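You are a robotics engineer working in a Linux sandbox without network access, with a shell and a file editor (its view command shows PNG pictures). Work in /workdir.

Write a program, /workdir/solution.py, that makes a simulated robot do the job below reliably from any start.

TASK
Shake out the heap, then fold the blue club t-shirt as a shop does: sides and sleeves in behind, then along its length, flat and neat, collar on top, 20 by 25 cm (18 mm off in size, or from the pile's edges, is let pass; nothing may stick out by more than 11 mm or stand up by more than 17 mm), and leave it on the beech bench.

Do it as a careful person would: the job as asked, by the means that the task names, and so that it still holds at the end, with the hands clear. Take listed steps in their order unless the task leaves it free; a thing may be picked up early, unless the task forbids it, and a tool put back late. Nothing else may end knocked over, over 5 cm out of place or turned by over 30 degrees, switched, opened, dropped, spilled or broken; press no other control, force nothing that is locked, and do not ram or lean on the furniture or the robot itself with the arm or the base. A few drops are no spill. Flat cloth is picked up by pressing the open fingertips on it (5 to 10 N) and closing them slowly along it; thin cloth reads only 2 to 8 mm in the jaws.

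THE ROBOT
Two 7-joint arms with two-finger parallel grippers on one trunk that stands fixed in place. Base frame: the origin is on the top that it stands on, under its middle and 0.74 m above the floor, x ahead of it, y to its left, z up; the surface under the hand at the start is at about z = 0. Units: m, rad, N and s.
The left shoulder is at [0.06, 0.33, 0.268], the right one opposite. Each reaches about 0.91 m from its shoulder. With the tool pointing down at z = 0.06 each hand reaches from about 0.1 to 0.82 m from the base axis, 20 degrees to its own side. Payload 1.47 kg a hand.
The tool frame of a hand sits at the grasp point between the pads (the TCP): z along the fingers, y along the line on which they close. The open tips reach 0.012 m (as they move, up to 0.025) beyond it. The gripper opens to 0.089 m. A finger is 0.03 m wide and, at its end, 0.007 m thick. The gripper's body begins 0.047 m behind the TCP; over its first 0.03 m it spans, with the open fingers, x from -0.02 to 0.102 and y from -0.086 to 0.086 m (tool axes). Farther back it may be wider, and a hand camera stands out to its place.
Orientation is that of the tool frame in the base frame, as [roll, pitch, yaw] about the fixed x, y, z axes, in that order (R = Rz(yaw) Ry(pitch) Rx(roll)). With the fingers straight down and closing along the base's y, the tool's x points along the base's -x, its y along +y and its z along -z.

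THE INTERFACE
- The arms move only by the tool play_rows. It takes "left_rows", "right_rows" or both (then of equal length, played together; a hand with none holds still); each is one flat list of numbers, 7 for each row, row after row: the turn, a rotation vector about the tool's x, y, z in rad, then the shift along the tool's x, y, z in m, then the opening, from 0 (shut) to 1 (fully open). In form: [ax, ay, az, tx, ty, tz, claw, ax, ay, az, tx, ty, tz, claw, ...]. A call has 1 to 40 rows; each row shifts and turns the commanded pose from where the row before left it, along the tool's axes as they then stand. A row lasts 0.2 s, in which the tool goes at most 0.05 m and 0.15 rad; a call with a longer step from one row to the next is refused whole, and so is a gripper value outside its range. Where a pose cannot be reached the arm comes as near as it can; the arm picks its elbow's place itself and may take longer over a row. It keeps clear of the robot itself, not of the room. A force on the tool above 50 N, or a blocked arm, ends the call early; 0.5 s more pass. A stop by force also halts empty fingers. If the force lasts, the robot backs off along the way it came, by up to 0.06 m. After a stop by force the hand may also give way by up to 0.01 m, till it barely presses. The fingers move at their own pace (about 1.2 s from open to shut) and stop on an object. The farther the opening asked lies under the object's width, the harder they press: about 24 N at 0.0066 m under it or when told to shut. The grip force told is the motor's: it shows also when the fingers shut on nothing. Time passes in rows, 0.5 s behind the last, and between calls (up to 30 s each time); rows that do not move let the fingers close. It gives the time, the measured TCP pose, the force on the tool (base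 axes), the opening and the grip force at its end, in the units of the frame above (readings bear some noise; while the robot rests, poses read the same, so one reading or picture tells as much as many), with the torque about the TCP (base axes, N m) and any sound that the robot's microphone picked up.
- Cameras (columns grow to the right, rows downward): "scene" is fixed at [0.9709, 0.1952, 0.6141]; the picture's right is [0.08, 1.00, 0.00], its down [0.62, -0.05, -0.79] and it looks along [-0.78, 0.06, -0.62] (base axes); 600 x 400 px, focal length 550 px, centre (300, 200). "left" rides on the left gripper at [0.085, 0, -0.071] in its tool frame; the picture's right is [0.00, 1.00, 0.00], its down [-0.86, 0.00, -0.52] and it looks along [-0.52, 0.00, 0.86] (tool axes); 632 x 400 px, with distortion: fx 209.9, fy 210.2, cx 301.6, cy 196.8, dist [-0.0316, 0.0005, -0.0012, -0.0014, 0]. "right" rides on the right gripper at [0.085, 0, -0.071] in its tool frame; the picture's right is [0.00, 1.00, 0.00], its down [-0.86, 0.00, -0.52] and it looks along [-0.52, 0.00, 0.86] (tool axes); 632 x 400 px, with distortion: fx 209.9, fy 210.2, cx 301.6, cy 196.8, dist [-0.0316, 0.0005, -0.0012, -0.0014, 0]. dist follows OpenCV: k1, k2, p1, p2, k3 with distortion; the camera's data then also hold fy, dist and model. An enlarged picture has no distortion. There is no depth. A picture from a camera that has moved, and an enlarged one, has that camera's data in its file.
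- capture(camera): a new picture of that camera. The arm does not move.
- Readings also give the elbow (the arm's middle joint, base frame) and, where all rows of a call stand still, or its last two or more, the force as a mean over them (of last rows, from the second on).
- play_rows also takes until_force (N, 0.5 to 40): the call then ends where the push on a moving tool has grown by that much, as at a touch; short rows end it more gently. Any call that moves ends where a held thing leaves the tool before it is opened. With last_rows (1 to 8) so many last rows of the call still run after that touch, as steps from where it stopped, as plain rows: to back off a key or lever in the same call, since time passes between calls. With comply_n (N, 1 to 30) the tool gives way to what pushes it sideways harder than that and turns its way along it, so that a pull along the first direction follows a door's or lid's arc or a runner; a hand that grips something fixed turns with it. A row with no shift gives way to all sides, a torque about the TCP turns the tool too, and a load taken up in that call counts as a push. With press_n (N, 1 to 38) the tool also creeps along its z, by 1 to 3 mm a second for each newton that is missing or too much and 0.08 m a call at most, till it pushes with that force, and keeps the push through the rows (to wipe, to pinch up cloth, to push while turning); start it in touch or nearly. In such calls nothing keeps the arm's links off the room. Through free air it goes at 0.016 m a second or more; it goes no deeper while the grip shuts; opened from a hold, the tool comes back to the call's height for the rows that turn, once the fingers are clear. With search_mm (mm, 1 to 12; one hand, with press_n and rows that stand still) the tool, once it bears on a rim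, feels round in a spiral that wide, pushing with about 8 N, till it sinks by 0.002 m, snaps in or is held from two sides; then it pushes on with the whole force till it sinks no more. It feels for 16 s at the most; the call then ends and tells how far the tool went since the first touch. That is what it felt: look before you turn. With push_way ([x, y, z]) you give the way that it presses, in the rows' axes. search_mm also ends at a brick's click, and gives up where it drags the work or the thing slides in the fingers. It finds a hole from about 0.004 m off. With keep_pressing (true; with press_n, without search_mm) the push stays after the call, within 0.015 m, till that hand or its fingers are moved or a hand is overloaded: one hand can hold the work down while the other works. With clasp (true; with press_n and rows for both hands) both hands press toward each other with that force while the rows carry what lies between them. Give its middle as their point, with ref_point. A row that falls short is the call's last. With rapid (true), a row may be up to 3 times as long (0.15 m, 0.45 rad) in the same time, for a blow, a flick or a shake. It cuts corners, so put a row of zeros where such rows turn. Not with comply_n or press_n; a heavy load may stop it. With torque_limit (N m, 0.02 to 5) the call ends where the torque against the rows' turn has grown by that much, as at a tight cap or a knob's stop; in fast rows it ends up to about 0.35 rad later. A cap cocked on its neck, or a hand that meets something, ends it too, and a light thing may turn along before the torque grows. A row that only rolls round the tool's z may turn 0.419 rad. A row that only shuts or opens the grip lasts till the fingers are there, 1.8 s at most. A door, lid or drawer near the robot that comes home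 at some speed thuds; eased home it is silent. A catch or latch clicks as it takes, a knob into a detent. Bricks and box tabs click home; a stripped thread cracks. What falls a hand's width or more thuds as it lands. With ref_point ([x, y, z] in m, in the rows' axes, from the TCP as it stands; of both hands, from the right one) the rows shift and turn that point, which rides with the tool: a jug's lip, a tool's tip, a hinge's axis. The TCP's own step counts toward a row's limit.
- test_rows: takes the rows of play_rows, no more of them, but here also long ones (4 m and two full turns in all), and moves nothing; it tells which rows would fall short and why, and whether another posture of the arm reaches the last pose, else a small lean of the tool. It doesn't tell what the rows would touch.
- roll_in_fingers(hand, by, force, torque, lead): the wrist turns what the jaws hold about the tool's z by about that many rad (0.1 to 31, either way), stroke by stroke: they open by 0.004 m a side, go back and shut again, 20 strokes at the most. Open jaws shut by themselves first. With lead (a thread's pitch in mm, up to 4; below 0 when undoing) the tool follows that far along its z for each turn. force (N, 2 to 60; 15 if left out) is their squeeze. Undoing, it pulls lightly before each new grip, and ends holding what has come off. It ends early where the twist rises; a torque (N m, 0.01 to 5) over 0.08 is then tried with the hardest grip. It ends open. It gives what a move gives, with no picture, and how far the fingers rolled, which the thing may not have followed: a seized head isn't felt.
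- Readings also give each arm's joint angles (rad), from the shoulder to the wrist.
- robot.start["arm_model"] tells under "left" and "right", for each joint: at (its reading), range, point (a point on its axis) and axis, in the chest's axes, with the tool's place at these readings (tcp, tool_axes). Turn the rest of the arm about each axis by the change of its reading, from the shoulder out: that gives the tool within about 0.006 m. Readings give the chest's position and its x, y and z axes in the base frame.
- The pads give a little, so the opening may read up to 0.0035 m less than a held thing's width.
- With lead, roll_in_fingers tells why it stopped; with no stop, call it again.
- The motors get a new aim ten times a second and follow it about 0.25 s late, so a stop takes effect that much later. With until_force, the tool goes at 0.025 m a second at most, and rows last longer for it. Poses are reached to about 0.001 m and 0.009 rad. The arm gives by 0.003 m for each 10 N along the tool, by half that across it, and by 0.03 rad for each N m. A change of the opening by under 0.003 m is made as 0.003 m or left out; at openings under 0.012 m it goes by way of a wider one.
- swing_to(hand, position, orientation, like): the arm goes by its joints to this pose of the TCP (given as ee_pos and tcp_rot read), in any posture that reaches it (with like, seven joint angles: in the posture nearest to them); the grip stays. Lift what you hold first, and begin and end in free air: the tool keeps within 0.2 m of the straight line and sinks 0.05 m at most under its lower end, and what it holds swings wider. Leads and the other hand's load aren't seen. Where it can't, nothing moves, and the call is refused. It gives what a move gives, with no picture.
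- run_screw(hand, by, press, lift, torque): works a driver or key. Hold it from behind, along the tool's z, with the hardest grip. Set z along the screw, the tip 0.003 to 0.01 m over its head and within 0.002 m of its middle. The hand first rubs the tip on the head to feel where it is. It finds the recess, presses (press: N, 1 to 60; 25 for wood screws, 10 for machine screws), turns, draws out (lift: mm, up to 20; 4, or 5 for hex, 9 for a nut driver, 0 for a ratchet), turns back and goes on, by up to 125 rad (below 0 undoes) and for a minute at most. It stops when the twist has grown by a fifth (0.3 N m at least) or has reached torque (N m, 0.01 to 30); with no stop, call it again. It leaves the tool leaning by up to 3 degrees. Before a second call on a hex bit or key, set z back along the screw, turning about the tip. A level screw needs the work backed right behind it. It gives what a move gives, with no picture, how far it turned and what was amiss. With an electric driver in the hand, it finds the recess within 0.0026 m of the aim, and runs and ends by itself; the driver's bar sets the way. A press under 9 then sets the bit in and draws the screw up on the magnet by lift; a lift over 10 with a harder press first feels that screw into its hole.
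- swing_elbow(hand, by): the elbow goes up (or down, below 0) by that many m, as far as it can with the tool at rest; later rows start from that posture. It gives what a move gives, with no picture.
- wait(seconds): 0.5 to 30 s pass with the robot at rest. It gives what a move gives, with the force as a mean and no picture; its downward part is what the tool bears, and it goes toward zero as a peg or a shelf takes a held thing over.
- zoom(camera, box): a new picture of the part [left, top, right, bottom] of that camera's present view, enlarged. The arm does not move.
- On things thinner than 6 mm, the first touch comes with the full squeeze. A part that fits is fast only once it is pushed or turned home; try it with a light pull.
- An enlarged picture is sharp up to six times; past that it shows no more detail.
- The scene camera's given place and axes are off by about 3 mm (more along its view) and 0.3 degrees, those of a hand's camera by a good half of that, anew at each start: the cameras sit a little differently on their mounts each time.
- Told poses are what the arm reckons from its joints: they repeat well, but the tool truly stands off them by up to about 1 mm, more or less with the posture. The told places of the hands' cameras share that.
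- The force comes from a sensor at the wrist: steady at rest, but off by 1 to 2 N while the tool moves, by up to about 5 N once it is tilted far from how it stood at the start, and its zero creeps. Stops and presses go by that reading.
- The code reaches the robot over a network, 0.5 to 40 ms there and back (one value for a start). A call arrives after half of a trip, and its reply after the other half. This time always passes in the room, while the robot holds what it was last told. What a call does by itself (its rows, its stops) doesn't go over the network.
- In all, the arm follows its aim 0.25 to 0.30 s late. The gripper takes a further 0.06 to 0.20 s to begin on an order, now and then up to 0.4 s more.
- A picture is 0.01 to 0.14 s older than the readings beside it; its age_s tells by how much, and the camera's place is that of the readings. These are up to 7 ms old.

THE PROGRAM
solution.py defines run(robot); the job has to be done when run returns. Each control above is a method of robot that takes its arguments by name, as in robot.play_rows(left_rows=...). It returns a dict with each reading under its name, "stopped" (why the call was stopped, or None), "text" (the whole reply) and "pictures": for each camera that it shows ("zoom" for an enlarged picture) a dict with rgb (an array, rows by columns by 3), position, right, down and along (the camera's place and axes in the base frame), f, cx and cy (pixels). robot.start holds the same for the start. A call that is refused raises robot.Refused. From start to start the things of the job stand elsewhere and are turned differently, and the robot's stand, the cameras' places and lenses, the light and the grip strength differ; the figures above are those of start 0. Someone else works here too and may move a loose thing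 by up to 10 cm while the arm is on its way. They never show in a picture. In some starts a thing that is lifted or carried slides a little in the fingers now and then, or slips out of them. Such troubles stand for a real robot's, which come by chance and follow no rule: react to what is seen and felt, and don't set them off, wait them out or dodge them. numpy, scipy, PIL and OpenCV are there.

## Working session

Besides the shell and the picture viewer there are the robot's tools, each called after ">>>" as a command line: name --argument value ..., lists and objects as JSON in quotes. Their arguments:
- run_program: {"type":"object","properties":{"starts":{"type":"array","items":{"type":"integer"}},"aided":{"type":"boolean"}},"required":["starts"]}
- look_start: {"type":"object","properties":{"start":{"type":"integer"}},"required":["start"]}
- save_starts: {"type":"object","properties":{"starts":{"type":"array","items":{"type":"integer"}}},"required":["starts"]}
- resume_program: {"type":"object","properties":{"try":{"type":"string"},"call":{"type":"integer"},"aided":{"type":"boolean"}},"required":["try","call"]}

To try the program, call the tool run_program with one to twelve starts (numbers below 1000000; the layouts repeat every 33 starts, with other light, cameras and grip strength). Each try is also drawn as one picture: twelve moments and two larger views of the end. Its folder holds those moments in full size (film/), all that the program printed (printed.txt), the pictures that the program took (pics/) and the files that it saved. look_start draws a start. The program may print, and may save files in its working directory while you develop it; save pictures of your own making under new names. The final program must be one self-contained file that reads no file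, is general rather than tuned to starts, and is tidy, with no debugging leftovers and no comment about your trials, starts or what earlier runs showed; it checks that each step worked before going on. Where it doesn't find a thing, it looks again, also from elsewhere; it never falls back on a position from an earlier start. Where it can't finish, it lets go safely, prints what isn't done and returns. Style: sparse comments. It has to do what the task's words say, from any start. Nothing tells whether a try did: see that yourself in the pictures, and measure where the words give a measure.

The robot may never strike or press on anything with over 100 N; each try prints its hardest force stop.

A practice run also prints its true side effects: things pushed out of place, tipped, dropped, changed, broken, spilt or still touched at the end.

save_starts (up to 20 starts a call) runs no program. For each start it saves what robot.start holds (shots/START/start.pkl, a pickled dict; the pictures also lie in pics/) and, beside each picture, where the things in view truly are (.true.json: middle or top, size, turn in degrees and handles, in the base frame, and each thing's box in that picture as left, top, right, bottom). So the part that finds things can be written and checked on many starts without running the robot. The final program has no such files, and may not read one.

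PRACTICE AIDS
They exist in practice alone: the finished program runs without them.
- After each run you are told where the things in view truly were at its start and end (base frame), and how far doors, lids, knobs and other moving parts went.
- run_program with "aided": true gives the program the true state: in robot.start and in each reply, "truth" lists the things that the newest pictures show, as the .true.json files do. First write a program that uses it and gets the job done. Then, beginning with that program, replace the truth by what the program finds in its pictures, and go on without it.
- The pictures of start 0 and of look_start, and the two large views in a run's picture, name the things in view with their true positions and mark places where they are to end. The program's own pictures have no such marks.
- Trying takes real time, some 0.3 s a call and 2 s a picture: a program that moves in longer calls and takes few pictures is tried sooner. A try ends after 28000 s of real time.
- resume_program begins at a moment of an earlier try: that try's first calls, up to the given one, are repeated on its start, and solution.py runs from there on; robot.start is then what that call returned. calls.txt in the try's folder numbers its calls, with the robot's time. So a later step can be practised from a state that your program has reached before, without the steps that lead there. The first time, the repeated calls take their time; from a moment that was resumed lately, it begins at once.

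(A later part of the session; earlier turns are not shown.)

```bash
cd /workdir && cat src/c_hold.py
```

```text
OPEN = 0.5           # opening from which a pinch closes
CREST = 0.018        # height of the pinched ridge over the fingertips
WIDTH, LENGTH = 0.2, 0.25
HEM_EDGE, TOP_EDGE = np.array([WIDTH / 2, 0]), np.array([WIDTH / 2, 0.467])
INSET = np.array([0, 0.016])
V = {"nip": 0.03, "lip": 0.006, "wipe": 0.035, "high": 0.0}  # dev


class Grip:
    """A pinch at xy that raises a ridge along the given direction; the hand drifts by shift as it closes."""

    def __init__(self, xy, ridge, shift=(0, 0), own=None, claw=OPEN):
        self.xy, self.ridge, self.shift, self.own, self.claw = xy, ridge, np.array(shift, float), own, claw


def corner_grip(corner, own=None):
    return Grip(corner.xy - 0.019 * corner.out, corner.out, -0.007 * corner.out, own)


def pinch_poses(bench, grips):
    return upright(bench, {h: (g.xy, 0.008, g.ridge) for h, g in grips.items()})


class Flip:
    """Two pinches on an edge, carried over a fold while the rest stays on the bench."""

    def __init__(self, edges, toward):
        self.toward, self.nip, self.wipe = toward, V["nip"], V["wipe"]
        self.tucked = V["lip"] + self.nip
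        self.grips = [Grip(e + (self.tucked - self.nip / 2) * toward, perp(toward), self.nip / 2 * toward, claw=self.nip / 0.089)
                      for e in edges]
        self.paths = []

    def plans(self, bench, steps):
        """For both ways of dealing out the hands: the strain at these steps, the grips, and each hand's poses."""
        for order in (HANDS, HANDS[::-1]):
            found = [upright(bench, {h: (g.xy + col(path[i][0]) * self.toward, path[i][1], g.ridge)
                                     for h, g, path in zip(order, self.grips, self.paths)}) for i in steps]
            yield sum(f[1] for f in found), dict(zip(order, self.grips)), {h: [f[0][h] for f in found] for h in HANDS}

    def strain(self, bench):
        return np.min([plan[0] for plan in self.plans(bench, self.telling)], 0)


class SecondSide(Flip):
    """The side that still lies open goes over the fold line, by its hem corner and its sleeve."""
    telling = (0, -1)

    def __init__(self, edges, fold, toward):
        super().__init__(edges, toward)
        for edge, low in zip(edges, (0.012 + V["high"], 0.018 + V["high"])):
            radius = dot(fold - edge, toward) - self.tucked
            arc = ((0.4, 0.45), (1, 0.85), (1.6, 0.5), (2, 0))
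            self.paths.append([(0, 0.008)] + [(self.nip / 2 + x * radius, z * radius + low * x / 2) for x, z in arc])


class HalfFold(Flip):
    """The shoulders rise, drawing the hem along behind them, and go down on the hem."""
    telling = (0, 2, -1)
    rise, slide = 0.23, 0.14

    def __init__(self, edges, hem, collar, toward):
        super().__init__(edges, toward)
        base = (edges[0] + edges[1]) / 2 + self.tucked * toward
        self.hem = hem - self.slide * toward
        end = dot(self.hem - base, toward) - dot(base - collar, toward)
        upper, low = dot(hem - collar, toward) / 2 - dot(base - collar, toward), 0.024 + V["high"]
        path = [(0, 0.1), (0, self.rise), (end - upper, upper), (end - 0.45 * upper, 0.55 * upper + low / 2),
                (end - 0.03, low + 0.03), (end, low)]
        self.paths = [[(0, 0.008)] + [(self.nip / 2 + x, z) for x, z in path]] * 2


class Hold:
    """Two pinches and how the cloth is to be laid down, in (toward the left hand, behind the hands)."""
    taut, shakes, wipe, sides = True, 2, 0.0, (1, -1)

    def __init__(self, left, right):
        self.grips = {"left": left, "right": right}
        self.line = left.xy - right.xy
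        self.span = norm(self.line)


class BlindHold(Hold):
    """By two corners of unknown kind."""

    def __init__(self, left, right):
        super().__init__(left, right)
        self.span = min(self.span + 0.02, 0.54)
        self.drop = np.interp(self.span, (0.32, 0.5), (0.43, 0.32))
        self.path = trailing(self.drop, 0.07)
        self.cloth = [(x * np.interp(b, (0, 1), (self.span / 2 + 0.02, 0.15)), b * self.drop, 1 - 0.5 * b)
                      for x in (-1, -0.5, 0, 0.5, 1) for b in (0, 0.33, 0.67, 1)]

    def look_ahead(self, places):
        for s in (1, -1):
            ends = [placed(places, s * self.span / 2, 0), placed(places, -s * 0.1, 0.25)]
            places.cost += 0.6 * pinch_strain(places.bench, *ends[::s], unit(ends[0] - ends[1]))


class SideHold(Hold):
    """By the hem and the shoulder of one side, to lay the shirt front up with the other side trailing flat."""
    front, drag = True, 0.08

    def __init__(self, left, right, tee):
        super().__init__(left, right)
        self.span, self.middle = norm(left.own - right.own), (left.own + right.own) / 2
        across = unit(left.own - right.own)
        self.axes = np.array([across, perp(across) * np.sign(across[1])])
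        self.collar_hand = HANDS[int(across[1] < 0)]
        self.path = trailing(self.local(TEE)[:, 1].max(), self.drag)
        body = [(u, v, 0.7) for u in (-0.177, -0.09, 0, 0.12) for v in (0, 0.12, 0.24, 0.35, 0.47)]
        sleeve = [(-u, v, 0.4) for u, v in (CUFF, SLEEVE, (0.22, 0.4))]
        self.cloth = [(*self.local((u, v)), weight) for u, v, weight in body + sleeve]
        same_face = np.sign(dot(perp(-tee.right), self.line))
        self.sides = [int(same_face if tee.front == self.front else -same_face)]

    def local(self, uv):
        return (np.array(uv) - self.middle) @ self.axes.T - [0, CREST]

    def laid(self, place):
        """The shirt as it will lie, with the trailing side as its right."""
        hem, up, right = (placed(place, *self.local(uv)) for uv in ((0, 0), (0, 1), (-1, 0)))
        return Tee(hem, up - hem, right - hem, self.front)

    def look_ahead(self, places):
        tee = self.laid(places)
        ends = [tee.at(TOP_EDGE - INSET), tee.at(HEM_EDGE + INSET)]
        places.cost += 3 * pinch_strain(places.bench, *ends[::SIDE[self.collar_hand]], tee.up)


class FirstSide(SideHold):
    """By the ends of a fold line, to lay the shirt front down with that side lying folded on its back."""
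    taut, shakes, wipe, front, drag = False, 1, 0.03, False, 0.06

    def __init__(self, left, right, tee):
        super().__init__(left, right, tee)
        self.span = norm(self.line) + 0.003
        self.path[-1] = (0, 0.01)

    def look_ahead(self, places):
        bench, tee = places.bench, self.laid(places)
        edges = [tee.at(HEM + [0, 0.02]), tee.at(SLEEVE)]
        places.cost += 1.5 * SecondSide(edges, tee.at(HEM_EDGE), -tee.right).strain(bench)
        places.keep(1000)
        tee = self.laid(places)
        half = HalfFold([tee.at((u, 0.473)) for u in (-0.08, 0.08)], tee.hem, tee.at((0, COLLAR[1])), -tee.up)
        places.cost += 1.5 * half.strain(bench)
        if bench.tub_home:
            pile = [half.hem + tee.turned((u, v)) for u in (-0.1, 0, 0.1) for v in (0, 0.12, 0.24)]
            places.cost += over(0.005, beyond_tub(np.array(pile) - bench.tub_home[0], bench.tub_home[1])).max(0)


def fold_sites(bench):
    """What the whole fold would cost, for each hand at the collar and each way of laying the first side."""
    costs = {}
    for hand, s in itertools.product(HANDS, (1, -1)):
        tee = Tee(np.zeros(2), np.array([0, 1.0]), np.array([s, 0.0]), True)
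        ends = [Grip(tee.at(own), tee.up, own=own) for own in (TOP_EDGE - INSET, HEM_EDGE + INSET)]
        hold = FirstSide(*ends[::SIDE[hand]], tee)
        costs[hand, hold.sides[0]] = plan_lay(bench, hold)[0].cost
    note("SITES", {k: round(float(v), 3) for k, v in costs.items()})  # dev
    return costs


def edge_anchor(shape, tee, own):
    """How surely the seen outline runs along the flat shirt's hem or shoulder at own, and a pinch there."""
    part = np.argsort(norm(TEE_RING - own))[:7]
    weight, seen = tee.match(shape, part, 0.016)
    up = np.array([0, 1 if own[1] > 0.2 else -1])
    out = tee.turned(up)
    point = tee.at(own) + out * np.median(dot(seen - tee.at(TEE_RING[part]), out))
    return np.mean(weight), Grip(point - INSET[1] * out, out, own=own - INSET * up)


def corner_anchor(shape, tee, own):
    """How well a seen corner matches that one of the flat shirt, and a pinch there."""
    out = unit(own - [0, 0.2])

    def match(corner):
        return np.exp(-(norm(corner.xy - tee.at(own)) / 0.085) ** 2 - (1 - dot(corner.out, tee.turned(out))) ** 2 / 0.3)

    corner = max(shape.corners, key=match)
    return match(corner), corner_grip(corner, own - 0.019 * out)


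def side_anchors(shape, tee):
    """The likeliest pinches at the hem and at the shoulder of the shirt's right side, as (sureness, grip)."""
    def best(anchors, shares):
        return sorted(((share * sure, grip) for (sure, grip), share in zip(anchors, shares)), key=lambda a: -a[0])[:2]

    hem = [edge_anchor(shape, tee, np.array([u, 0])) for u in (0.075, 0.1, 0.125, 0.15)] + [corner_anchor(shape, tee, HEM)]
    top = [edge_anchor(shape, tee, np.array([u, np.interp(u, (0.066, SEAM[0], SLEEVE[0]), (0.478, SEAM[1], SLEEVE[1]))]))
           for u in (0.075, 0.1, 0.135, 0.18)] + [corner_anchor(shape, tee, SLEEVE)]
    return best(hem, (0.8, 1, 0.97, 0.9, 0.85)), best(top, (0.85, 1, 0.95, 0.75, 0.45))


def flat_side(shape, tee):
    """The outline fitted to the hem, side and shoulder on its right, and how well the worst of them fits."""
    u, v = TEE_RING.T
    stretches = ((v < 0.002) & (u > -0.03), (np.abs(u - HEM[0]) < 0.002) & (v < 0.27), (v > 0.43) & (u > -0.03) & (u < 0.18))
    snug = tee.snug(shape, np.any(stretches, 0), (0.02, 0.015, 0.01, 0.008, 0.008))
    fits = [snug.match(shape, part, 0.008)[0].mean() for part in stretches]
    note("  flat side", np.array(fits))  # dev
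    return snug, min(fits)


def second_side(shape, tee):
    """The fold of the open side, if the first side lies straight and the open one flat."""
    tee, fit = flat_side(shape, tee)
    own, out = tee.own(shape.outline), shape.out @ np.array([tee.right, tee.up]).T
    folded = own[(own[:, 0] < -0.05) & (own[:, 1] > 0.03) & (own[:, 1] < 0.43)]
    if fit < 0.4 or len(folded) < 100:
        return None
    slope, offset = np.polyfit(folded[:, 1], folded[:, 0], 1)
    wavy = np.abs(folded[:, 0] - offset - slope * folded[:, 1]).max()
    ends = offset + slope * np.array([0, TOP_EDGE[1]])
    spill = -TEE_GRID.at(TEE_DEPTH, own).min()
    sleeve = np.argmax(own[:, 0] - 0.5 * np.abs(own[:, 1] - SLEEVE[1]))
    note("FIRST", fit, wavy, ends, spill, own[sleeve])  # dev
    if wavy > 0.02 or np.abs(ends + WIDTH / 2).max() > 0.028 or own[sleeve, 0] < 0.2:
        return None
    side = own[(out[:, 0] > 0.7) & (own[:, 0] > 0.13) & (np.abs(own[:, 1] - 0.03) < 0.02), 0]
    edges = [tee.at((np.median(side) if len(side) else HEM[0], 0.02)), shape.outline[sleeve] - 0.004 * tee.right]
    toward = -unit(tee.turned((1, -slope)))
    return SecondSide(edges, tee.at((offset, 0)) - (WIDTH + 0.004) * toward, toward)


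def half_fold(shape, up):
    """The fold along the length, if the side folds have left a neat strip."""
    box = Box(shape, up)
    own = box.outline
    note("STRIP", box.size, box.proud, box.filled, [np.round([own[m, 0].min(), own[m, 0].max()], 3).tolist() for m in (np.abs(own[:, 1] - v) < 0.02 for v in (-0.2, -0.1, 0, 0.1, 0.19)) if m.any()])  # dev
    if abs(box.size[0] - WIDTH) > 0.03 or box.size[1] < 0.44 or max(box.proud[0], box.proud[2]) > 0.025:
        return None
    top = own[own[:, 1] > box.size[1] / 2 - 0.06]
    sides = own[np.abs(own[:, 1] - box.size[1] / 2 + 0.055) < 0.015, 0]
    edges = [box.at(u, top[np.argsort(np.abs(top[:, 0] - u))[:5], 1].max()) for u in (sides.min() + 0.02, sides.max() - 0.02)]
    return HalfFold(edges, box.at(0, -box.size[1] / 2), box.at(0, top[:, 1].max()), -box.up)
```

```bash
cd /workdir && cat src/d_ops.py; cat old/src_012/e_main.py
```

```text
PRESS = 7
EMPTY = 0.0007       # jaws narrower than this hold nothing


def airborne(hand, xy, z, yaw):
    return pose(xy, z, yaw, easy_lean(hand, xy, z))


def resting(hand, turn=0.25):
    return pose(SHOULDER[hand] + 0.36 * way(turn * SIDE[hand]), 0.33, turn * SIDE[hand], claw=1)


def other(hand):
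    return HANDS[hand == "left"]


class Handler:
    """Looks at the shirt, picks it up and puts it down."""

    def __init__(self, robot):
        self.arms = Arms(robot)
        self.bench, self.spot, self.held, self.barred = None, None, [], set()

    def survey(self):
        pics = []
        for x, y, lean in ((0.3, 0.15, 0.28), (0.42, 0.27, 0.45)):
            self.arms.travel({h: pose((x, y * s), 0.48, 0, (lean, 0), 1) for h, s in SIDE.items()})
            pics += [self.arms.picture(h) for h in HANDS]
        return pics

    def search(self):
        bench = Bench(self.survey())
        self.bench = self.bench or bench
        self.spot = bench.grid.points()[bench.shirt].mean(0)

    def view(self, hand):
        out = self.spot - SHOULDER[hand]
        xy = SHOULDER[hand] + unit(out) * np.clip(norm(out) - 0.03, 0.34, 0.52)
        if norm(xy) < 0.24:
            xy = np.array([np.sqrt(0.24 ** 2 - xy[1] ** 2), xy[1]])
        sight = self.spot - xy - 0.06 * unit(out)
        lean = 0.3 * unit(out) + unit(sight) * np.arctan2(norm(sight), 0.63)
        goals = {other(hand): resting(other(hand)), hand: pose(xy, 0.51, heading(out), lean, 1)}
        if not self.arms.travel(goals):
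            self.arms.travel({h: resting(h) for h in HANDS})
            self.arms.travel(goals)
        return self.arms.picture(hand)

    def look(self):
        """Views the whole shirt from above with one hand, the other standing aside."""
        arms, grid = self.arms, Grid(*WORLD, 0.004)
        if self.spot is None:
            self.search()
        for _ in range(3):
            hand = min(HANDS, key=lambda h: abs(norm(self.spot - SHOULDER[h]) - 0.45) + 3 * arm_strain(h, self.spot, 9))
            whole, self.spot = self.view(hand), None
            found = Shape.find(whole, grid)
            xy, near = grid.points()[found], morph(found, cv2.MORPH_DILATE, 3)
            self.spot = (xy.min(0) + xy.max(0)) / 2
            cut = near & (sample(past_fingers(whole), grid.pixels(whole)) == 0)
            if cut.sum() < 8:
                break
            note("  cut off", cut.sum())  # dev
            self.spot += 0.05 * unit(grid.points()[cut].mean(0) - self.spot)
        pixels = grid.pixels(whole)[near]
        low, size, tile = pixels.min(0), np.ptp(pixels, axis=0), np.array([142, 90])
        count = np.ceil((size - 6) / (tile - 6)).astype(int)
        tiles = []
        for index in np.ndindex(*count):
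            corner = low + size / 2 - tile / 2 + (index - (count - 1) / 2) * (tile - 6)
            corner = np.clip(corner, 0, np.array(whole["rgb"].shape[1::-1]) - tile)
            if ((pixels > corner + 3) & (pixels < corner + tile - 3)).all(1).any():
                tiles.append(arms.zoom(hand, [*corner, *(corner + tile)]))
        shape = Shape(whole, tiles)
        self.looks = getattr(self, "looks", 0) + 1  # dev
        pickle.dump((whole, tiles, getattr(arms, "truth", None)), open(f"look{self.looks:02d}.pkl", "wb"))  # dev
        note("LOOK", self.looks, arms.state["clock"], hand, "area", shape.area, [{k: v for k, v in t.items() if k in ("lies_open", "top_z", "own_corners", "neck") or k == "centre" and "tub" in t["name"]} for t in getattr(arms, "truth", [])])  # dev
        if self.bench.tub_moved([whole, arms.picture(other(hand))]):
            self.bench.add_tub(self.survey())
        return shape

    def poise(self, ways):
        """Takes the hands over their pinches; gives the ways as the arms can go them from there, or None."""
        arms = self.arms
        for turned in turn_wrists(self.bench, ways)[:2]:
            goals = {h: resting(h, 0.9) for h in HANDS if h not in turned}
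            goals.update({h: lifted(w[0], CLEAR_Z) for h, w in turned.items()})
            key = np.round(list(goals.values()), 2).tobytes()
            if key in self.barred:
                continue
            if not (arms.travel(goals) or arms.travel({h: resting(h) for h in HANDS}) and arms.travel(goals)):
                self.barred.add(key)
            elif arms.can(turned):
                return turned

    def pinch(self, poses, grips):
        arms = self.arms
        arms.move({h: [lifted(p, 0.03), p] for h, p in poses.items()})
        paths = {}
        for hand, grip in grips.items():
            p = arms.pose(hand)
            paths[hand] = [p] * 4 + [pose(p[:2] + grip.shift, p[2], p[3], p[4:6])]
        arms.play(paths, press_n=PRESS)
        self.check_hold(grips)

    def check_hold(self, hands):
        if min(self.arms.gap(h) for h in hands) < EMPTY:
            raise Trouble("the cloth is not in the fingers")

    def release(self, hands, wipe=np.zeros(2)):
        """Opens the fingers, drawing them along wipe so that the pinched ridge lies down, and lifts them clear."""
        paths = {}
        for hand in hands:
            p = self.arms.pose(hand)
            paths[hand] = [pose(p[:2] + t * wipe, max(p[2], 0.025 * norm(p[4:6]) + 0.006, z), p[3], p[4:6], OPEN) for t, z in
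                           ((0.25, 0), (0.5, 0), (0.75, 0), (1, 0), (1, 0.03), (1, 0.07), (1, 0.115), (1, CLEAR_Z))]
        self.arms.play(paths)

    def shake(self, ways, count):
        paths = self.arms.paths(ways, 0.08, 0.3)
        for path in paths.values():
            top = path[-1]
            low = lifted(top, top[2] - 0.09)
            path += [top] + [low, low, top, top] * count
        self.arms.play(paths, rapid=True)

    def cone_ways(self, hand, start):
        for _, end, behind, _ in plan_cone(self.bench, hand):
            yaw = heading(behind) + np.pi * round((start[3] - heading(behind)) / np.pi)
            toward = end + 0.25 * behind - start[:2]
            points = [start, airborne(hand, start[:2] + unit(toward) * min(0.1, norm(toward)), max(start[2], 0.25), start[3])]
            yield points + [airborne(hand, end + b * behind, z, yaw)
                            for b, z in ((0.46, 0.59), (0.25, 0.27), (0.04, 0.04), (0, 0.016))]

    def lay_cone(self, hand, points):
        self.shake({hand: points[1:3]}, 2)
        self.arms.move({hand: points[3:]}, 0.055)
        self.release([hand])
        self.spot, self.held = points[3][:2], [points[-1][:2]]

    def cone(self, hand, grip):
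        """Lifts the shirt by one point, shakes it out and trails it along the bench; False if out of reach."""
        for points in self.cone_ways(hand, grip.pose(hand)):
            note("  cone", hand, grip.xy, points[-1][:2])  # dev
            ways = self.poise({hand: points})
            if ways:
                self.pinch({hand: ways[hand][0]}, {hand: grip})
                self.lay_cone(hand, ways[hand])
                return True
        return False

    @staticmethod
    def carry_way(hold, place, hand, width, yaws=None):
        """One hand's way from its pinch: up, over to where the cloth is shaken, and down along the hold's path."""
        _, end, behind, across = place
        start, top = hold.grips[hand].pose(hand), hold.path[0][1]
        turn = wrap(heading(across) - heading(hold.line))
        middle = start[:2] - SIDE[hand] * hold.line / 2
        shaken = end + min(hold.path[0][0], top / 2) * behind
        steps = [(middle + share * (shaken - middle), z, share) for share, z in ((0.05, top / 2), (0.45, top + 0.02), (1, top + 0.04))]
        steps += [(end + b * behind, z, 1) for b, z in hold.path]
        points = [start]
        for centre, z, share in steps:
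            xy = centre + SIDE[hand] * width / 2 * way(heading(hold.line) + turn * share)
            p = airborne(hand, xy, z, start[3] + turn * share)
            points.append(lifted(p, max(z, 0.005 + 0.025 * norm(p[4:6]))))
        if yaws is not None:
            for p, yaw in zip(points, yaws):
                p[3] = yaw
        return points

    def carry(self, hold, places):
        """Lifts the shirt by two points and lays it down at the first place that the arms reach; False if none."""
        arms = self.arms
        for place in places:
            note("  carry", hold.name, *place)  # dev
            ways = self.poise({h: self.carry_way(hold, place, h, hold.span) for h in HANDS})
            if ways:
                break
        else:
            return False

        def spanning(width):
            return {h: self.carry_way(hold, place, h, width, [p[3] for p in ways[h]]) for h in HANDS}

        _, end, behind, across = place
        self.pinch({h: w[0] for h, w in ways.items()}, hold.grips)
        width = hold.span
        if hold.taut:
            width = min(hold.span, norm(hold.line)) - 0.015
            arms.move({h: w[1:4] for h, w in spanning(width).items()}, 0.08)
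            apart = across * (hold.span + 0.07 - width) / 2
            arms.move({h: [arms.pose(h) + np.r_[SIDE[h] * apart, np.zeros(5)]] for h in HANDS}, 0.005, until_force=2.5)
            width = norm(arms.pose("left")[:2] - arms.pose("right")[:2]) - 0.016
            note("  taut", hold.span, norm(hold.line), width + 0.016)  # dev
            self.shake({h: w[3:4] for h, w in spanning(width).items()}, hold.shakes)
        else:
            arms.move({h: w[1:4] for h, w in spanning(width).items()}, 0.04)
            if hold.shakes:
                self.shake({h: w[3:4] for h, w in spanning(width).items()}, hold.shakes)
        self.check_hold(HANDS)
        arms.picture("scene")  # dev
        ways = {h: [w[4], *w[4:]] for h, w in spanning(width).items()}
        if hold.name == "sides":  # dev
            arms.move({h: w[:3] for h, w in ways.items()}, 0.028)  # dev
            [arms.picture(c) for c in ("scene", "left", "right")]  # dev
            ways = {h: w[3:] for h, w in ways.items()}  # dev
        arms.move(ways, 0.045 if hold.taut else 0.028)
        if not hold.taut: [arms.picture(c) for c in ("scene", "left", "right")]  # dev
        self.release(HANDS, -hold.wipe * behind)
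        self.spot = end + np.max(np.array(hold.cloth)[:, 1]) / 2 * behind
        self.held, self.turned = [w[-1][:2] for w in ways.values()], wrap(heading(across) - heading(hold.line))
        return True

    def recover(self):
        """Puts down whatever is still held, and takes the hands clear."""
        arms = self.arms
        holding = [h for h in HANDS if arms.claw[h] < 0.1 and arms.gap(h) > EMPTY and arms.pose(h)[2] > 0.12]
        keeper = max(holding, key=arms.gap, default=None)
        try:
            self.release([h for h in HANDS if h != keeper])
            if keeper:
                arms.travel({other(keeper): resting(other(keeper), 0.9)})
                for points in self.cone_ways(keeper, arms.pose(keeper)):
                    if max(knock(self.bench, p) for p in points[1:]) < 0.01 and arms.can({keeper: points[1:]}):
                        return self.lay_cone(keeper, points)
                arms.move({keeper: [lifted(arms.pose(keeper), 0.12)]})
                self.release([keeper])
        except Trouble as trouble:
            note("recover:", str(trouble))  # dev
            arms.open_hands()


class Folder(Handler):
    """Decides from each look what to do next."""

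    def __init__(self, robot):
        super().__init__(robot)
        self.last, self.up, self.area = None, None, 0
        self.stale, self.failed = Counter(), []

    def strip_hold(self, shape):
        """The pinches for the fold along the length, if the side folds came out neat."""
        box = Box(shape, self.up)
        note("STRIP", box.size, box.proud, box.filled, len(shape.orange))  # dev
        if abs(box.size[0] - WIDTH) > 0.035 or box.size[1] < 0.43 or max(box.proud[0], box.proud[2]) > 0.03:
            return []
        v = (-box.size[1] / 2 + box.outline[:, 1].max() - 0.006) / 2
        near = box.outline[np.abs(box.outline[:, 1] - v) < 0.02, 0]
        ends = np.median(near[near < 0]) + 0.014, np.median(near[near > 0]) - 0.014
        self.up = box.up
        return [(3, "half", *(Grip(box.at(u, v), box.right) for u in ends))]

    def finished(self, shape):
        box = Box(shape, self.up)
        note("PILE", box.size, box.proud, box.filled, len(shape.orange))  # dev
        return np.abs(box.size - [WIDTH, LENGTH]).max() < 0.06

    def options(self, shape):
        found = blind_holds(shape, self.held)
        tee = recognise(shape)[0] if shape.area > 0.06 else None
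        if tee: note("  tee", tee.score, tee.front, tee.printed * 1e3)  # dev
        if tee and tee.score > 0.57:
            trust = np.interp(tee.score, (0.55, 0.8), (0.5, 1))
            found += [(trust * worth, *rest) for worth, *rest in known_holds(shape, tee)]
            if tee.front:
                found += fold_lines(shape, tee)
        if self.last == "sides":
            found += self.strip_hold(shape)
        ranked = []
        for worth, name, a, b in found:
            grips = [g for g in (a, b) if g]
            worth *= 0.7 ** self.stale[name] * 0.5 ** sum(norm(g.xy - xy) < 0.015 for g in grips for xy in self.failed)
            if b is None:
                choices = [(arm_strain(h, a.xy, 0.7), (h, a)) for h in HANDS]
            else:
                choices = [(pair_strain(p.xy, q.xy, 0.7), (p, q)) for p, q in ((a, b), (b, a))]
            crowded = sum(spot_strain(self.bench, g.xy) for g in grips)
            ranked += [(worth * np.exp(-12 * strain - 4 * crowded), name, pair) for strain, pair in choices if strain < 0.09]
        return tee, sorted(ranked, key=lambda o: -o[0])

    def make_hold(self, name, pair, tee):
        if name == "blind":
            return BlindHold(*pair)
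        if name == "sides":
            return SideFold(*pair, tee)
        return HalfFold(*pair, self.up) if name == "half" else FlatHold(name, *pair, tee)

    def act(self, shape):
        """Makes the best move that the arms can reach."""
        tee, ranked = self.options(shape)
        for first in range(0, len(ranked), 6):
            planned = []
            for worth, name, pair in ranked[first:first + 6]:
                hold = None if name == "cone" else self.make_hold(name, pair, tee)
                places = list(plan_lay(self.bench, hold)) if hold else [(0,)]
                planned.append((worth * np.exp(-2 * places[0][0]), name, pair, hold, places))
                note("  option", name, worth, places[0][0], *[x for g in pair if g not in HANDS for x in (g.xy, g.own)])  # dev
            for _, name, pair, hold, places in sorted(planned, key=lambda o: -o[0]):
                self.failed += [g.xy for g in pair if isinstance(g, Grip)]
                if hold and not hold.taut: hold.wipe = self.variant["wipe"]  # dev
                if self.carry(hold, places) if hold else self.cone(*pair):
                    note("DID", name, self.arms.state["clock"])  # dev
                    if name in ("sides", "half"):
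                        self.up = way(heading(tee.up if name == "sides" else self.up) + self.turned)
                    self.last, self.area, self.failed = name, shape.area, []
                    return
        raise Trouble("no part of the shirt is within reach")

    def work(self):
        for _ in range(30):
            try:
                shape = self.look()
                if self.last == "half":
                    if self.finished(shape):
                        return True
                    self.held = []
                if time.time() - T0 > 4200: break  # dev
                if self.last and shape.area < self.area + 0.005:
                    self.stale[self.last] += self.last not in ("sides", "half", "cone")
                self.act(shape)
            except (Trouble, self.arms.robot.Refused) as trouble:
                note("TROUBLE", str(trouble))  # dev
                self.recover()
        return False


def run(robot):
    folder = Folder(robot)
    seed = int(abs(robot.start["pictures"]["scene"]["position"][0]) * 1e4)  # dev
    folder.variant = {"wipe": (0.022, 0.04)[seed % 2]}  # dev
    note("variant", folder.variant)  # dev
    if not folder.work():
        print("The shirt is not folded neatly.")
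```

```bash
cd /workdir && cat mock.py t_mock.py lib.py && cat src/e_main.py | head -20 && cat t_map.py t_site.py t_seq.py
```

```text
"""kinematic stand-in robot, only to catch python errors"""
from dev import *
import sys
from scipy.spatial.transform import Rotation as Ro
class Refused(Exception): pass
class Mock:
    Refused=Refused
    def __init__(s,run,start,paint):
        s.start=pickle.load(open(f'shots/{start}/start.pkl','rb'))
        s.st={k:v for k,v in s.start.items() if k!='pictures'}
        s.survey=[load(f) for f in sorted(glob.glob(run+'/pics/*.png')) if not f.split('/')[-1].startswith('000') and 'zoom' not in f and 'scene' not in f][:4]
        s.paint=paint; s.n=0; s.yaw={}
        for h,sg in (('left',1),('right',-1)):
            p=np.array(s.st[h+'_ee_pos']); s.yaw[h]=np.arctan2(p[1]-.33*sg,p[0]-.06)+sg*s.st[h+'_joint angles'][6]
    def fr(s,h): return np.array(s.st[h+'_ee_pos']),Ro.from_euler('xyz',s.st[h+'_tcp_rot']).as_matrix()
    def reply(s,**k):
        d=dict(s.st); d.update(stopped=None,text='',pictures={}); d.update(k); return d
    def play_rows(s,left_rows=None,right_rows=None,rapid=False,**o):
        for h,rows,sg in (('left',left_rows,1),('right',right_rows,-1)):
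            if rows is None: continue
            rows=np.array(rows).reshape(-1,7); assert len(rows)<=40 and np.isfinite(rows).all()
            p,R=s.fr(h)
            for r in rows:
                k=3 if rapid else 1
                assert np.linalg.norm(r[:3])<=.15*k+1e-6 and np.linalg.norm(r[3:6])<=.05*k+1e-6,(h,r)
                assert 0<=r[6]<=1
                p=p+R@r[3:6]; s.yaw[h]+=(R@r[:3])[2]; R=R@Ro.from_rotvec(r[:3]).as_matrix()
            s.st[h+'_ee_pos']=list(p); s.st[h+'_tcp_rot']=list(Ro.from_matrix(R).as_euler('xyz'))
            s.st[h+'_finger_gap']=max(rows[-1,6]*.089,.002)
            s.st[h+'_joint angles']=[0,-.3,0,1.9,0,1.4,sg*(s.yaw[h]-np.arctan2(p[1]-.33*sg,p[0]-.06))]
        s.st['clock']+=.2*len(left_rows or right_rows)/7+.5
        return s.reply()
    def test_rows(s,**k): return s.reply()
    def wait(s,seconds): s.st['clock']+=seconds; return s.reply()
    def swing_to(s,hand,position,orientation,like):
        s.st[hand+'_ee_pos']=list(position); s.st[hand+'_tcp_rot']=list(orientation); s.st[hand+'_joint angles']=list(like); sg=1 if hand=='left' else -1
        assert abs(like[6])<3.05
        s.yaw[hand]=np.arctan2(position[1]-.33*sg,position[0]-.06)+sg*like[6]; s.st['clock']+=2.5
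        return s.reply()
    def swing_elbow(s,**k): return s.reply()
    def cam(s,h):
        p,R=s.fr(h)
        return dict(position=p+R@[.085,0,-.071],right=R@[0,1.,0],down=R@[-.856,0,-.517],along=R@[-.517,0,.856],f=210.,cx=301.6,cy=196.8)
    def render(s,c):
        v,u=np.indices((400,632))+.5
        d=c['along']+((u-c['cx'])/c['f'])[...,None]*c['right']+((v-c['cy'])/c['f'])[...,None]*c['down']
        t=(0.004-c['position'][2])/np.minimum(d[...,2],-1e-3)
        c['rgb']=s.paint(s,(c['position']+t[...,None]*d)[...,:2]); return c
    def capture(s,camera):
        if camera!='scene' and s.survey: pic=s.survey.pop(0)
        else: s.n+=1; pic=s.render(s.cam('left' if camera=='scene' else camera))
        return s.reply(pictures={camera:pic},**({'truth':s.truth} if hasattr(s,'truth') else {}))
    def zoom(s,camera,box):
        assert box[0]>=0 and box[1]>=0 and box[2]<=632 and box[3]<=400,box
        c=s.cam(camera); k=min(632/(box[2]-box[0]),400/(box[3]-box[1]))
        c.update(f=210*k,cx=316+(301.6-(box[0]+box[2])/2)*k,cy=200+(196.8-(box[1]+box[3])/2)*k)
        return s.reply(pictures={'zoom':s.render(c)})
# follows each operation geometrically, to check the planner and the face logic
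from lib import *
from mock import Mock
import random
LOGO=[(np.array([(-.07,.257),(.07,.257),(.07,.281),(-.07,.281)]),(235,235,240))]
def poly(r,uv): return r.o+np.asarray(uv)@r.M
def paint(r,xy):
    m=np.zeros((2000,2000,3),np.uint8); m[:]=(200,170,120)
    I=lambda p:((p+1)*1000).astype(np.int32)
    cv2.fillPoly(m,[I(poly(r,r.P))],(40,70,150))
    if r.pr and np.linalg.det(r.M)>0:
        for u in np.arange(-.07,.07,.007): cv2.line(m,I(poly(r,(u,.257))),I(poly(r,(u,.281))),(235,235,240),3)
        for u in (-.028,.028):
            for v in (-.028,.028): cv2.circle(m,I(poly(r,(u,.349+v))),20,(230,140,40),6)
    i=np.clip((xy+1)*1000,0,1999).astype(int)
    return m[i[...,1],i[...,0]]
def put(r,pl,pr,L,R,behind,inner):
    e=unit(pl-pr); n=perp(e)*np.sign(dot(perp(e),inner-pl))
    r.M=np.array([e,n]).T@np.array([unit(L-R),behind]); r.o=(L+R)/2-(pl+pr)/2@r.M
def go(run_,st,seed):
    rng=random.Random(seed); r=Mock(run_,st,paint); f=Folder(r); f.variant={'wipe':.03}; f.search(); B=f.bench; B.tub_moved=lambda p:False
    r.P=np.array([way(a)*(.08+.03*(k%2)) for k,a in enumerate(np.arange(0,6.28,.628)+rng.random())]); r.M=np.eye(2); r.o=f.spot; r.pr=False
    frames=[]
    def frame(txt,pts):
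        v=np.ascontiguousarray(np.dstack([B.solid*120,B.free*120,B.free*0]).astype(np.uint8)); P=lambda p: tuple(int(x) for x in B.grid.index(p)[::-1])
        cv2.fillPoly(v,[np.array([P(p) for p in poly(r,r.P)])],(90,130,255) if np.linalg.det(r.M)>0 else (40,60,160))
        for p,c in zip(pts,((255,255,255),(255,255,0),(255,255,255),(255,255,0))): cv2.circle(v,P(p),3,c,-1 if len(pts)<3 or p is pts[2] or p is pts[3] else 1)
        v=np.ascontiguousarray(v[::-1,::-1][20:215,50:310]); cv2.putText(v,txt,(2,12),0,.45,(255,255,255),1); frames.append(v)
    lc=f.lay_cone
    def lay_cone(hand,pts):
        lc(hand,pts); b=unit(pts[2][:2]-pts[-1][:2]); r.M=np.array([-perp(b),b]); r.o=pts[-1][:2]; r.P=np.array([(0,-.02),(.06,.25),(.06,.4),(0,.5),(-.06,.4),(-.06,.25)]); r.pr=False; frame(f'{st} cone',[pts[0][:2]])
    f.lay_cone=lay_cone; c=f.carry
    def carry(hold,places):
        if not c(hold,places): return False
        L,R=f.held; behind=perp(unit(L-R)); behind=behind*np.sign(dot(behind,f.spot-L)); G=hold.grips
        own=[(g.xy-r.o)@np.linalg.inv(r.M) for g in G.values()]
        if hold.name=='blind':
            s=rng.choice((1,-1)); ends=[HEM*[s,1]+[-.01*s,.02],SLEEVE*[-s,1]+[.03*s,-.01]]; rng.shuffle(ends)
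            put(r,*ends,L,R,behind,SLEEVE*[s,1]); r.P=np.array([HEM,ARMPIT,CUFF,SLEEVE,SEAM,(.066,.478),COLLAR,NECK,COLLAR*[-1,1],(-.066,.478),SEAM*[-1,1],SLEEVE*[-1,1]])*[s,1]; r.pr=True
        elif hold.name=='sides':
            put(r,*own,L-CREST*behind,R-CREST*behind,behind,np.array([0,.25])); r.P=np.c_[np.clip(TEE[:,0],-.1,.1),TEE[:,1]]
        elif hold.name=='half':
            put(r,*own,L-CREST*behind,R-CREST*behind,behind,np.array([0,.45])); v=own[0][1]; r.P=np.array([(-.1,v),(.1,v),(.1,2*v),(-.1,2*v)])
        else: put(r,*own,L,R,behind,np.array([0,.25])); r.P=TEE
        frame(f'{hold.name} {places[0][0]:.2f}',[G['left'].xy,G['right'].xy,L,R]); return True
    f.carry=carry
    t=time.time(); ok=f.work(); print(st,seed,ok,len(frames),r.st['clock'],round(time.time()-t),flush=True)
    return (frames+[frames[0]*0]*7)[:7]
ims=[]
for a in sys.argv[1:]:
    st,seed=map(int,a.split(':')); ims+=go(f'runs/008_start{st}',st,seed)
save(grid(ims,7))
from dev import *
import sys,time,os
SRC=''.join(open(f'src/{f}.py').read() for f in ('a_base','b_see','b_tee','c_plan','c_hold','d_ops','e_main'))
exec(SRC.replace('open("log.txt", "a")','open("/tmp/log.txt","w")').replace('open(f"look','open(f"/tmp/look'))
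def survey_pics(d): return [load(f) for f in [f for f in sorted(glob.glob(d+'/pics/*.png')) if not f.split('/')[-1].startswith('000') and 'zoom' not in f and 'scene' not in f][:4]]
def shirt(T): return ([t for t in T or [] if "t-shirt" in t["name"]] or [None])[0]
def getshape(f):
    whole,tiles,T=pickle.load(open(f,'rb'))[:3]
    return Shape(whole,tiles),shirt(T)
def canvas(s,px,span=0.72):
    mid=(s.outline.min(0)+s.outline.max(0))/2
    g=Grid(mid-span/2,mid+span/2,span/px)
    i=s.grid.index(g.points()).astype(np.float32); k=span/px/s.grid.cell
    im=cv2.remap(cv2.GaussianBlur(s.rgb,(0,0),max(k/3,.3)),i[...,1],i[...,0],cv2.INTER_LINEAR,borderValue=(90,90,90))
    im=np.ascontiguousarray(np.clip((im/255)**0.7*255,0,255).astype(np.uint8)[::-1,::-1])
    return im,lambda p: tuple(int(x) for x in (np.array(g.shape)-1-g.index(np.array(p[:2])))[::-1])


class Folder(Handler):
    """Decides from each look what to do next."""

    def __init__(self, robot):
        super().__init__(robot)
        self.last, self.up, self.area = None, None, 0
        self.stale, self.failed = Counter(), []

    def strip_hold(self, shape):
        """The pinches for the fold along the length, if the side folds came out neat."""
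        box = Box(shape, self.up)
        note("STRIP", box.size, box.proud, box.filled, len(shape.orange))  # dev
        if abs(box.size[0] - WIDTH) > 0.035 or box.size[1] < 0.43 or max(box.proud[0], box.proud[2]) > 0.03:
            return []
        v = (-box.size[1] / 2 + box.outline[:, 1].max() - 0.006) / 2
        near = box.outline[np.abs(box.outline[:, 1] - v) < 0.02, 0]
        ends = np.median(near[near < 0]) + 0.014, np.median(near[near > 0]) - 0.014
        self.up = box.up
from lib import *
def true_bench(s):
    s%=33
    if s in (0,9,12,13,14,16,18,20,21,28): return np.array([(-.177,-.405),(.673,-.405),(.673,.875),(-.177,.875)])
    if s in (2,3,6,10,19,23,25,26,32):
        a,b=way(np.radians(-45)),way(np.radians(45)); return np.array([np.array([.009,-.153])+i*.64*a+j*.425*b for i,j in ((1,1),(1,-1),(-1,-1),(-1,1))])
    return np.array([(-.073,-.775),(.777,-.775),(.777,.505),(-.073,.505)])
if __name__=='__main__':
    ims=[]
    for d in [d for a in sys.argv[1:] for d in sorted(glob.glob(a))]:
        t=time.time(); B=Bench(survey_pics(d)); dt=time.time()-t
        v=np.dstack([B.solid*150+(B.wall_field<0)*100,B.free*200,B.shirt*255]).astype(np.uint8)
        cv2.polylines(v,[np.rint(B.grid.index(true_bench(int(d.split('start')[1])))[:,::-1]).astype(np.int32)],True,(255,255,255),1)
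        v=np.ascontiguousarray(v[::-1,::-1]); cv2.putText(v,d[5:],(2,12),0,.45,(255,255,255),1)
        ims+=[v]
    print(dt)
    save(grid(ims,4))
from lib import *
def bench_of(d):
    c='/tmp/bench_%s.pkl'%d.replace('/','_')
    if os.path.exists(c):
        B=Bench.__new__(Bench); B.__dict__=pickle.load(open(c,'rb')); B.grid=Grid(*WORLD,.005); return B
    B=Bench(survey_pics(d)); pickle.dump({k:v for k,v in B.__dict__.items() if k!='grid'},open(c,'wb')); return B
def col(v): return np.asarray(v)[...,None]
def easy(hand,xy,z):
    out=xy-SHOULDER[hand]; rs=np.arange(0,1,.01)
    tilts=np.array(sorted(np.arange(-.5,1.21,.02),key=abs)); reach,height=wrist(rs[:,None],z,tilts)
    s=over(np.hypot(reach,height),ARM-.015)+over(.26,reach)
    return unit(out)*col(np.interp(norm(out),rs,tilts[s.argmin(1)]))
def plean(hand,xy,ridge):
    out=xy-SHOULDER[hand]; r=norm(out); c=dot(unit(out),ridge)
    return ridge*col(np.clip((over(r,.685)-over(.35,r))/.272*c/(c*c+.1),-.4,.4))
def shape3(hand,xy,z,lean):
    tilt=col(norm(lean)); back=np.concatenate([-unit(lean)*np.sin(tilt),np.cos(tilt)],-1)
    tip=np.concatenate([xy,np.full(xy.shape[:-1]+(1,),z)],-1); S=np.r_[SHOULDER[hand],SHOULDER_Z]
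    top=tip+.272*back; out=unit((top-S)*[1,1,0]); W=top-.076*unit(out-col(dot(out,back))*back)
    D=norm(W-S); rise=np.arcsin((W-S)[...,2]/D)+np.arccos(np.clip((D*D+.298**2-.351**2)/(.596*D),-1,1))
    E=S+.298*(col(np.cos(rise))*out+col(np.sin(rise))*UP)
    pts=np.stack([S+0*E,E,E+(W-E)*.35,E+(W-E)*.7,W,top+.02*back,tip+.19*back,tip+.1*back],-2)
    st=over(D,ARM)+.4*over(.275,D)+over(.2,D)+over(-.08,E[...,0])+over(.11,norm(pts[...,1:,:2]).min(-1))+over(.2,norm(xy-SHOULDER[hand]*[1,-1]))
    return pts,st
def station(B,L,R,z,ll,lr,low):
    a,s=shape3('left',L,z,ll); b,t=shape3('right',R,z,lr)
    gap=norm(a[...,:,None,:]-b[...,None,:,:]).min((-1,-2))
    c=s+t+over(.135,gap)+over(.12,B.wall(L))+over(.12,B.wall(R))
    if low: c=c+sum(over(.07,B.air(p))+over(.03,B.room(p)) for p in (L,R))
    return c
def air(B,L,R,z): return station(B,L,R,z,easy('left',L,z),easy('right',R,z),z<.06)
def pin(B,L,R,ridge): return station(B,L,R,0,plean('left',L,ridge),plean('right',R,ridge),True)
def sites(B,collar):
    xy=Grid((0,-.6),(.78,.65),.015).points().reshape(-1,2); xy=xy[B.room(xy)>.02]
    ups=way(np.radians(np.arange(0,360,6))); i,j,k=np.indices((len(xy),len(ups),2)).reshape(3,-1)
    o,up=xy[i],ups[j]; ac=perp(up)*col(2*k-1)
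    at=lambda w,v:o+col(w)*ac+col(v)*up
    pair=lambda c,h:(c,h) if collar=='left' else (h,c)
    cost=sum(wt*over(.015,B.room(at(w,v))) for w,v,wt in [(w,v,1) for w in (0,.14,.277) for v in (0,.15,.3,.47)]+[(.35,.37,1)])
    for w in (.02,.28):
        for h,p in zip(HANDS,pair(at(w,.42),at(w,.02))):
            r=norm(p-SHOULDER[h]); cost=cost+over(r,.74)+over(.28,r)
    cost=cost+.3*over(0,(pair(up,-up)[0])[:,1]+.5)
    s=np.argsort(cost)[:5000]; o,up,ac,cost=o[s],up[s],ac[s],cost[s]
    parts=[cost]
    parts.append(sum(air(B,*pair(at(w+.018,.451),at(w+.018,.016)),z) for w,z in ((.4,.39),(.2,.18),(0,.012),(-.03,.012))))
    parts.append(pin(B,*pair(at(.35,.37),at(.262,.02)),up)+air(B,*pair(at(.07,.37),at(.15,.02)),.02))
    best=[];opts=[]
    for sg in (1,-1):
        for splay in (0,.3):
            L,R=at(.1+sg*.08,.455),at(.1-sg*.08,.455); sl=-sg*splay*ac
            p=station(B,L,R,0,sl+plean('left',L,ac),-sl+plean('right',R,ac),True)
            for slide in (0,.07,.14,.2):
                L,R=at(.1+sg*.08,.03+slide),at(.1-sg*.08,.03+slide)
                best.append(p+station(B,L,R,.03,sl+plean('left',L,ac),-sl+plean('right',R,ac),False)+.15*slide+.02*splay); opts.append((sg,splay,slide))
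    parts.append(np.min(best,0)); tot=sum(parts); out=[]
    for ch in (1,-1):
        t=np.where(dot(perp(up),ac)*ch>0,tot,9); n=t.argmin()
        out.append((t[n],[round(float(p[n]),3) for p in parts],opts[np.argmin(best,0)[n]],o[n],up[n],ac[n]))
    return out
if __name__=='__main__':
    ims=[]
    for a in sys.argv[1:]:
        d,*rest=a.split(':'); B=bench_of('runs/'+d)
        if rest:
            taken=beyond_tub(B.grid.points()-B.tub[0],B.tub[1])<.03; from t_map import true_bench
            top=cv2.fillPoly(np.zeros(B.grid.shape,np.uint8),[np.rint(B.grid.index(true_bench(int(d.split('start')[1])))[:,::-1]).astype(np.int32)],1)>0
            B.free|=taken&top; B.solid&=~taken; B.room_field,B.air_field=B.grid.depth(B.free),B.grid.depth(~B.solid); B.wall_field[taken]=.2
        for collar in HANDS:
            for t,parts,opt,o,up,ac in sites(B,collar):
                print(a,collar,round(t,3),parts,opt)
                v=np.ascontiguousarray(np.dstack([B.solid*120,B.free*120,B.free*0]).astype(np.uint8)); P=lambda p: tuple(int(x) for x in B.grid.index(p)[::-1])
                cv2.fillPoly(v,[np.array([P(o+(max(u,-.1)+.1)*ac+w*up) for u,w in TEE])],(90,130,255))
                v=np.ascontiguousarray(v[::-1,::-1][20:215,40:320]); cv2.putText(v,'%s %s %.3f'%(a[9:],collar,t),(2,12),0,.45,(255,255,255),1); ims.append(v)
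    save(grid(ims,4))
from t_looks import *
import re
def ops(d):
    out={}; cur=None
    for l in open(d+'/log.txt'):
        m=re.search(r'LOOK (\d+)',l)
        if m: cur=int(m.group(1)); out[cur]=''
        m=re.search(r'DID (\w+)',l)
        if m: out[cur]+=m.group(1)
        if 'TROUBLE' in l and cur: out[cur]+='!'
        m=re.search(r'  tee ([-\d.]+) (\w+)',l)
        if m: out[cur]+='%.2f%s '%(float(m.group(1)),m.group(2)[0])
    return out
def cached(f,px):
    c=f[:-4]+'_%d.png'%px
    if os.path.exists(c): return cv2.imread(c)[...,::-1].copy()
    im=view(f,px); cv2.imwrite(c,im[...,::-1]); return im
if __name__=='__main__':
    px=int(sys.argv[1]); cols=int(sys.argv[2]); first=int(sys.argv[3]); ims=[]
    for d in sys.argv[4:]:
        o=ops(d); row=[]
        for f in sorted(glob.glob(d+'/look??.pkl'))[first:]:
            im=cached(f,px); cv2.putText(im,o.get(int(f[-6:-4]),''),(2,px-5),0,.45,(255,255,0),1); row.append(im)
        ims+=row+[row[0]*0]*(-len(row)%cols)
    save(grid(ims,cols))
```

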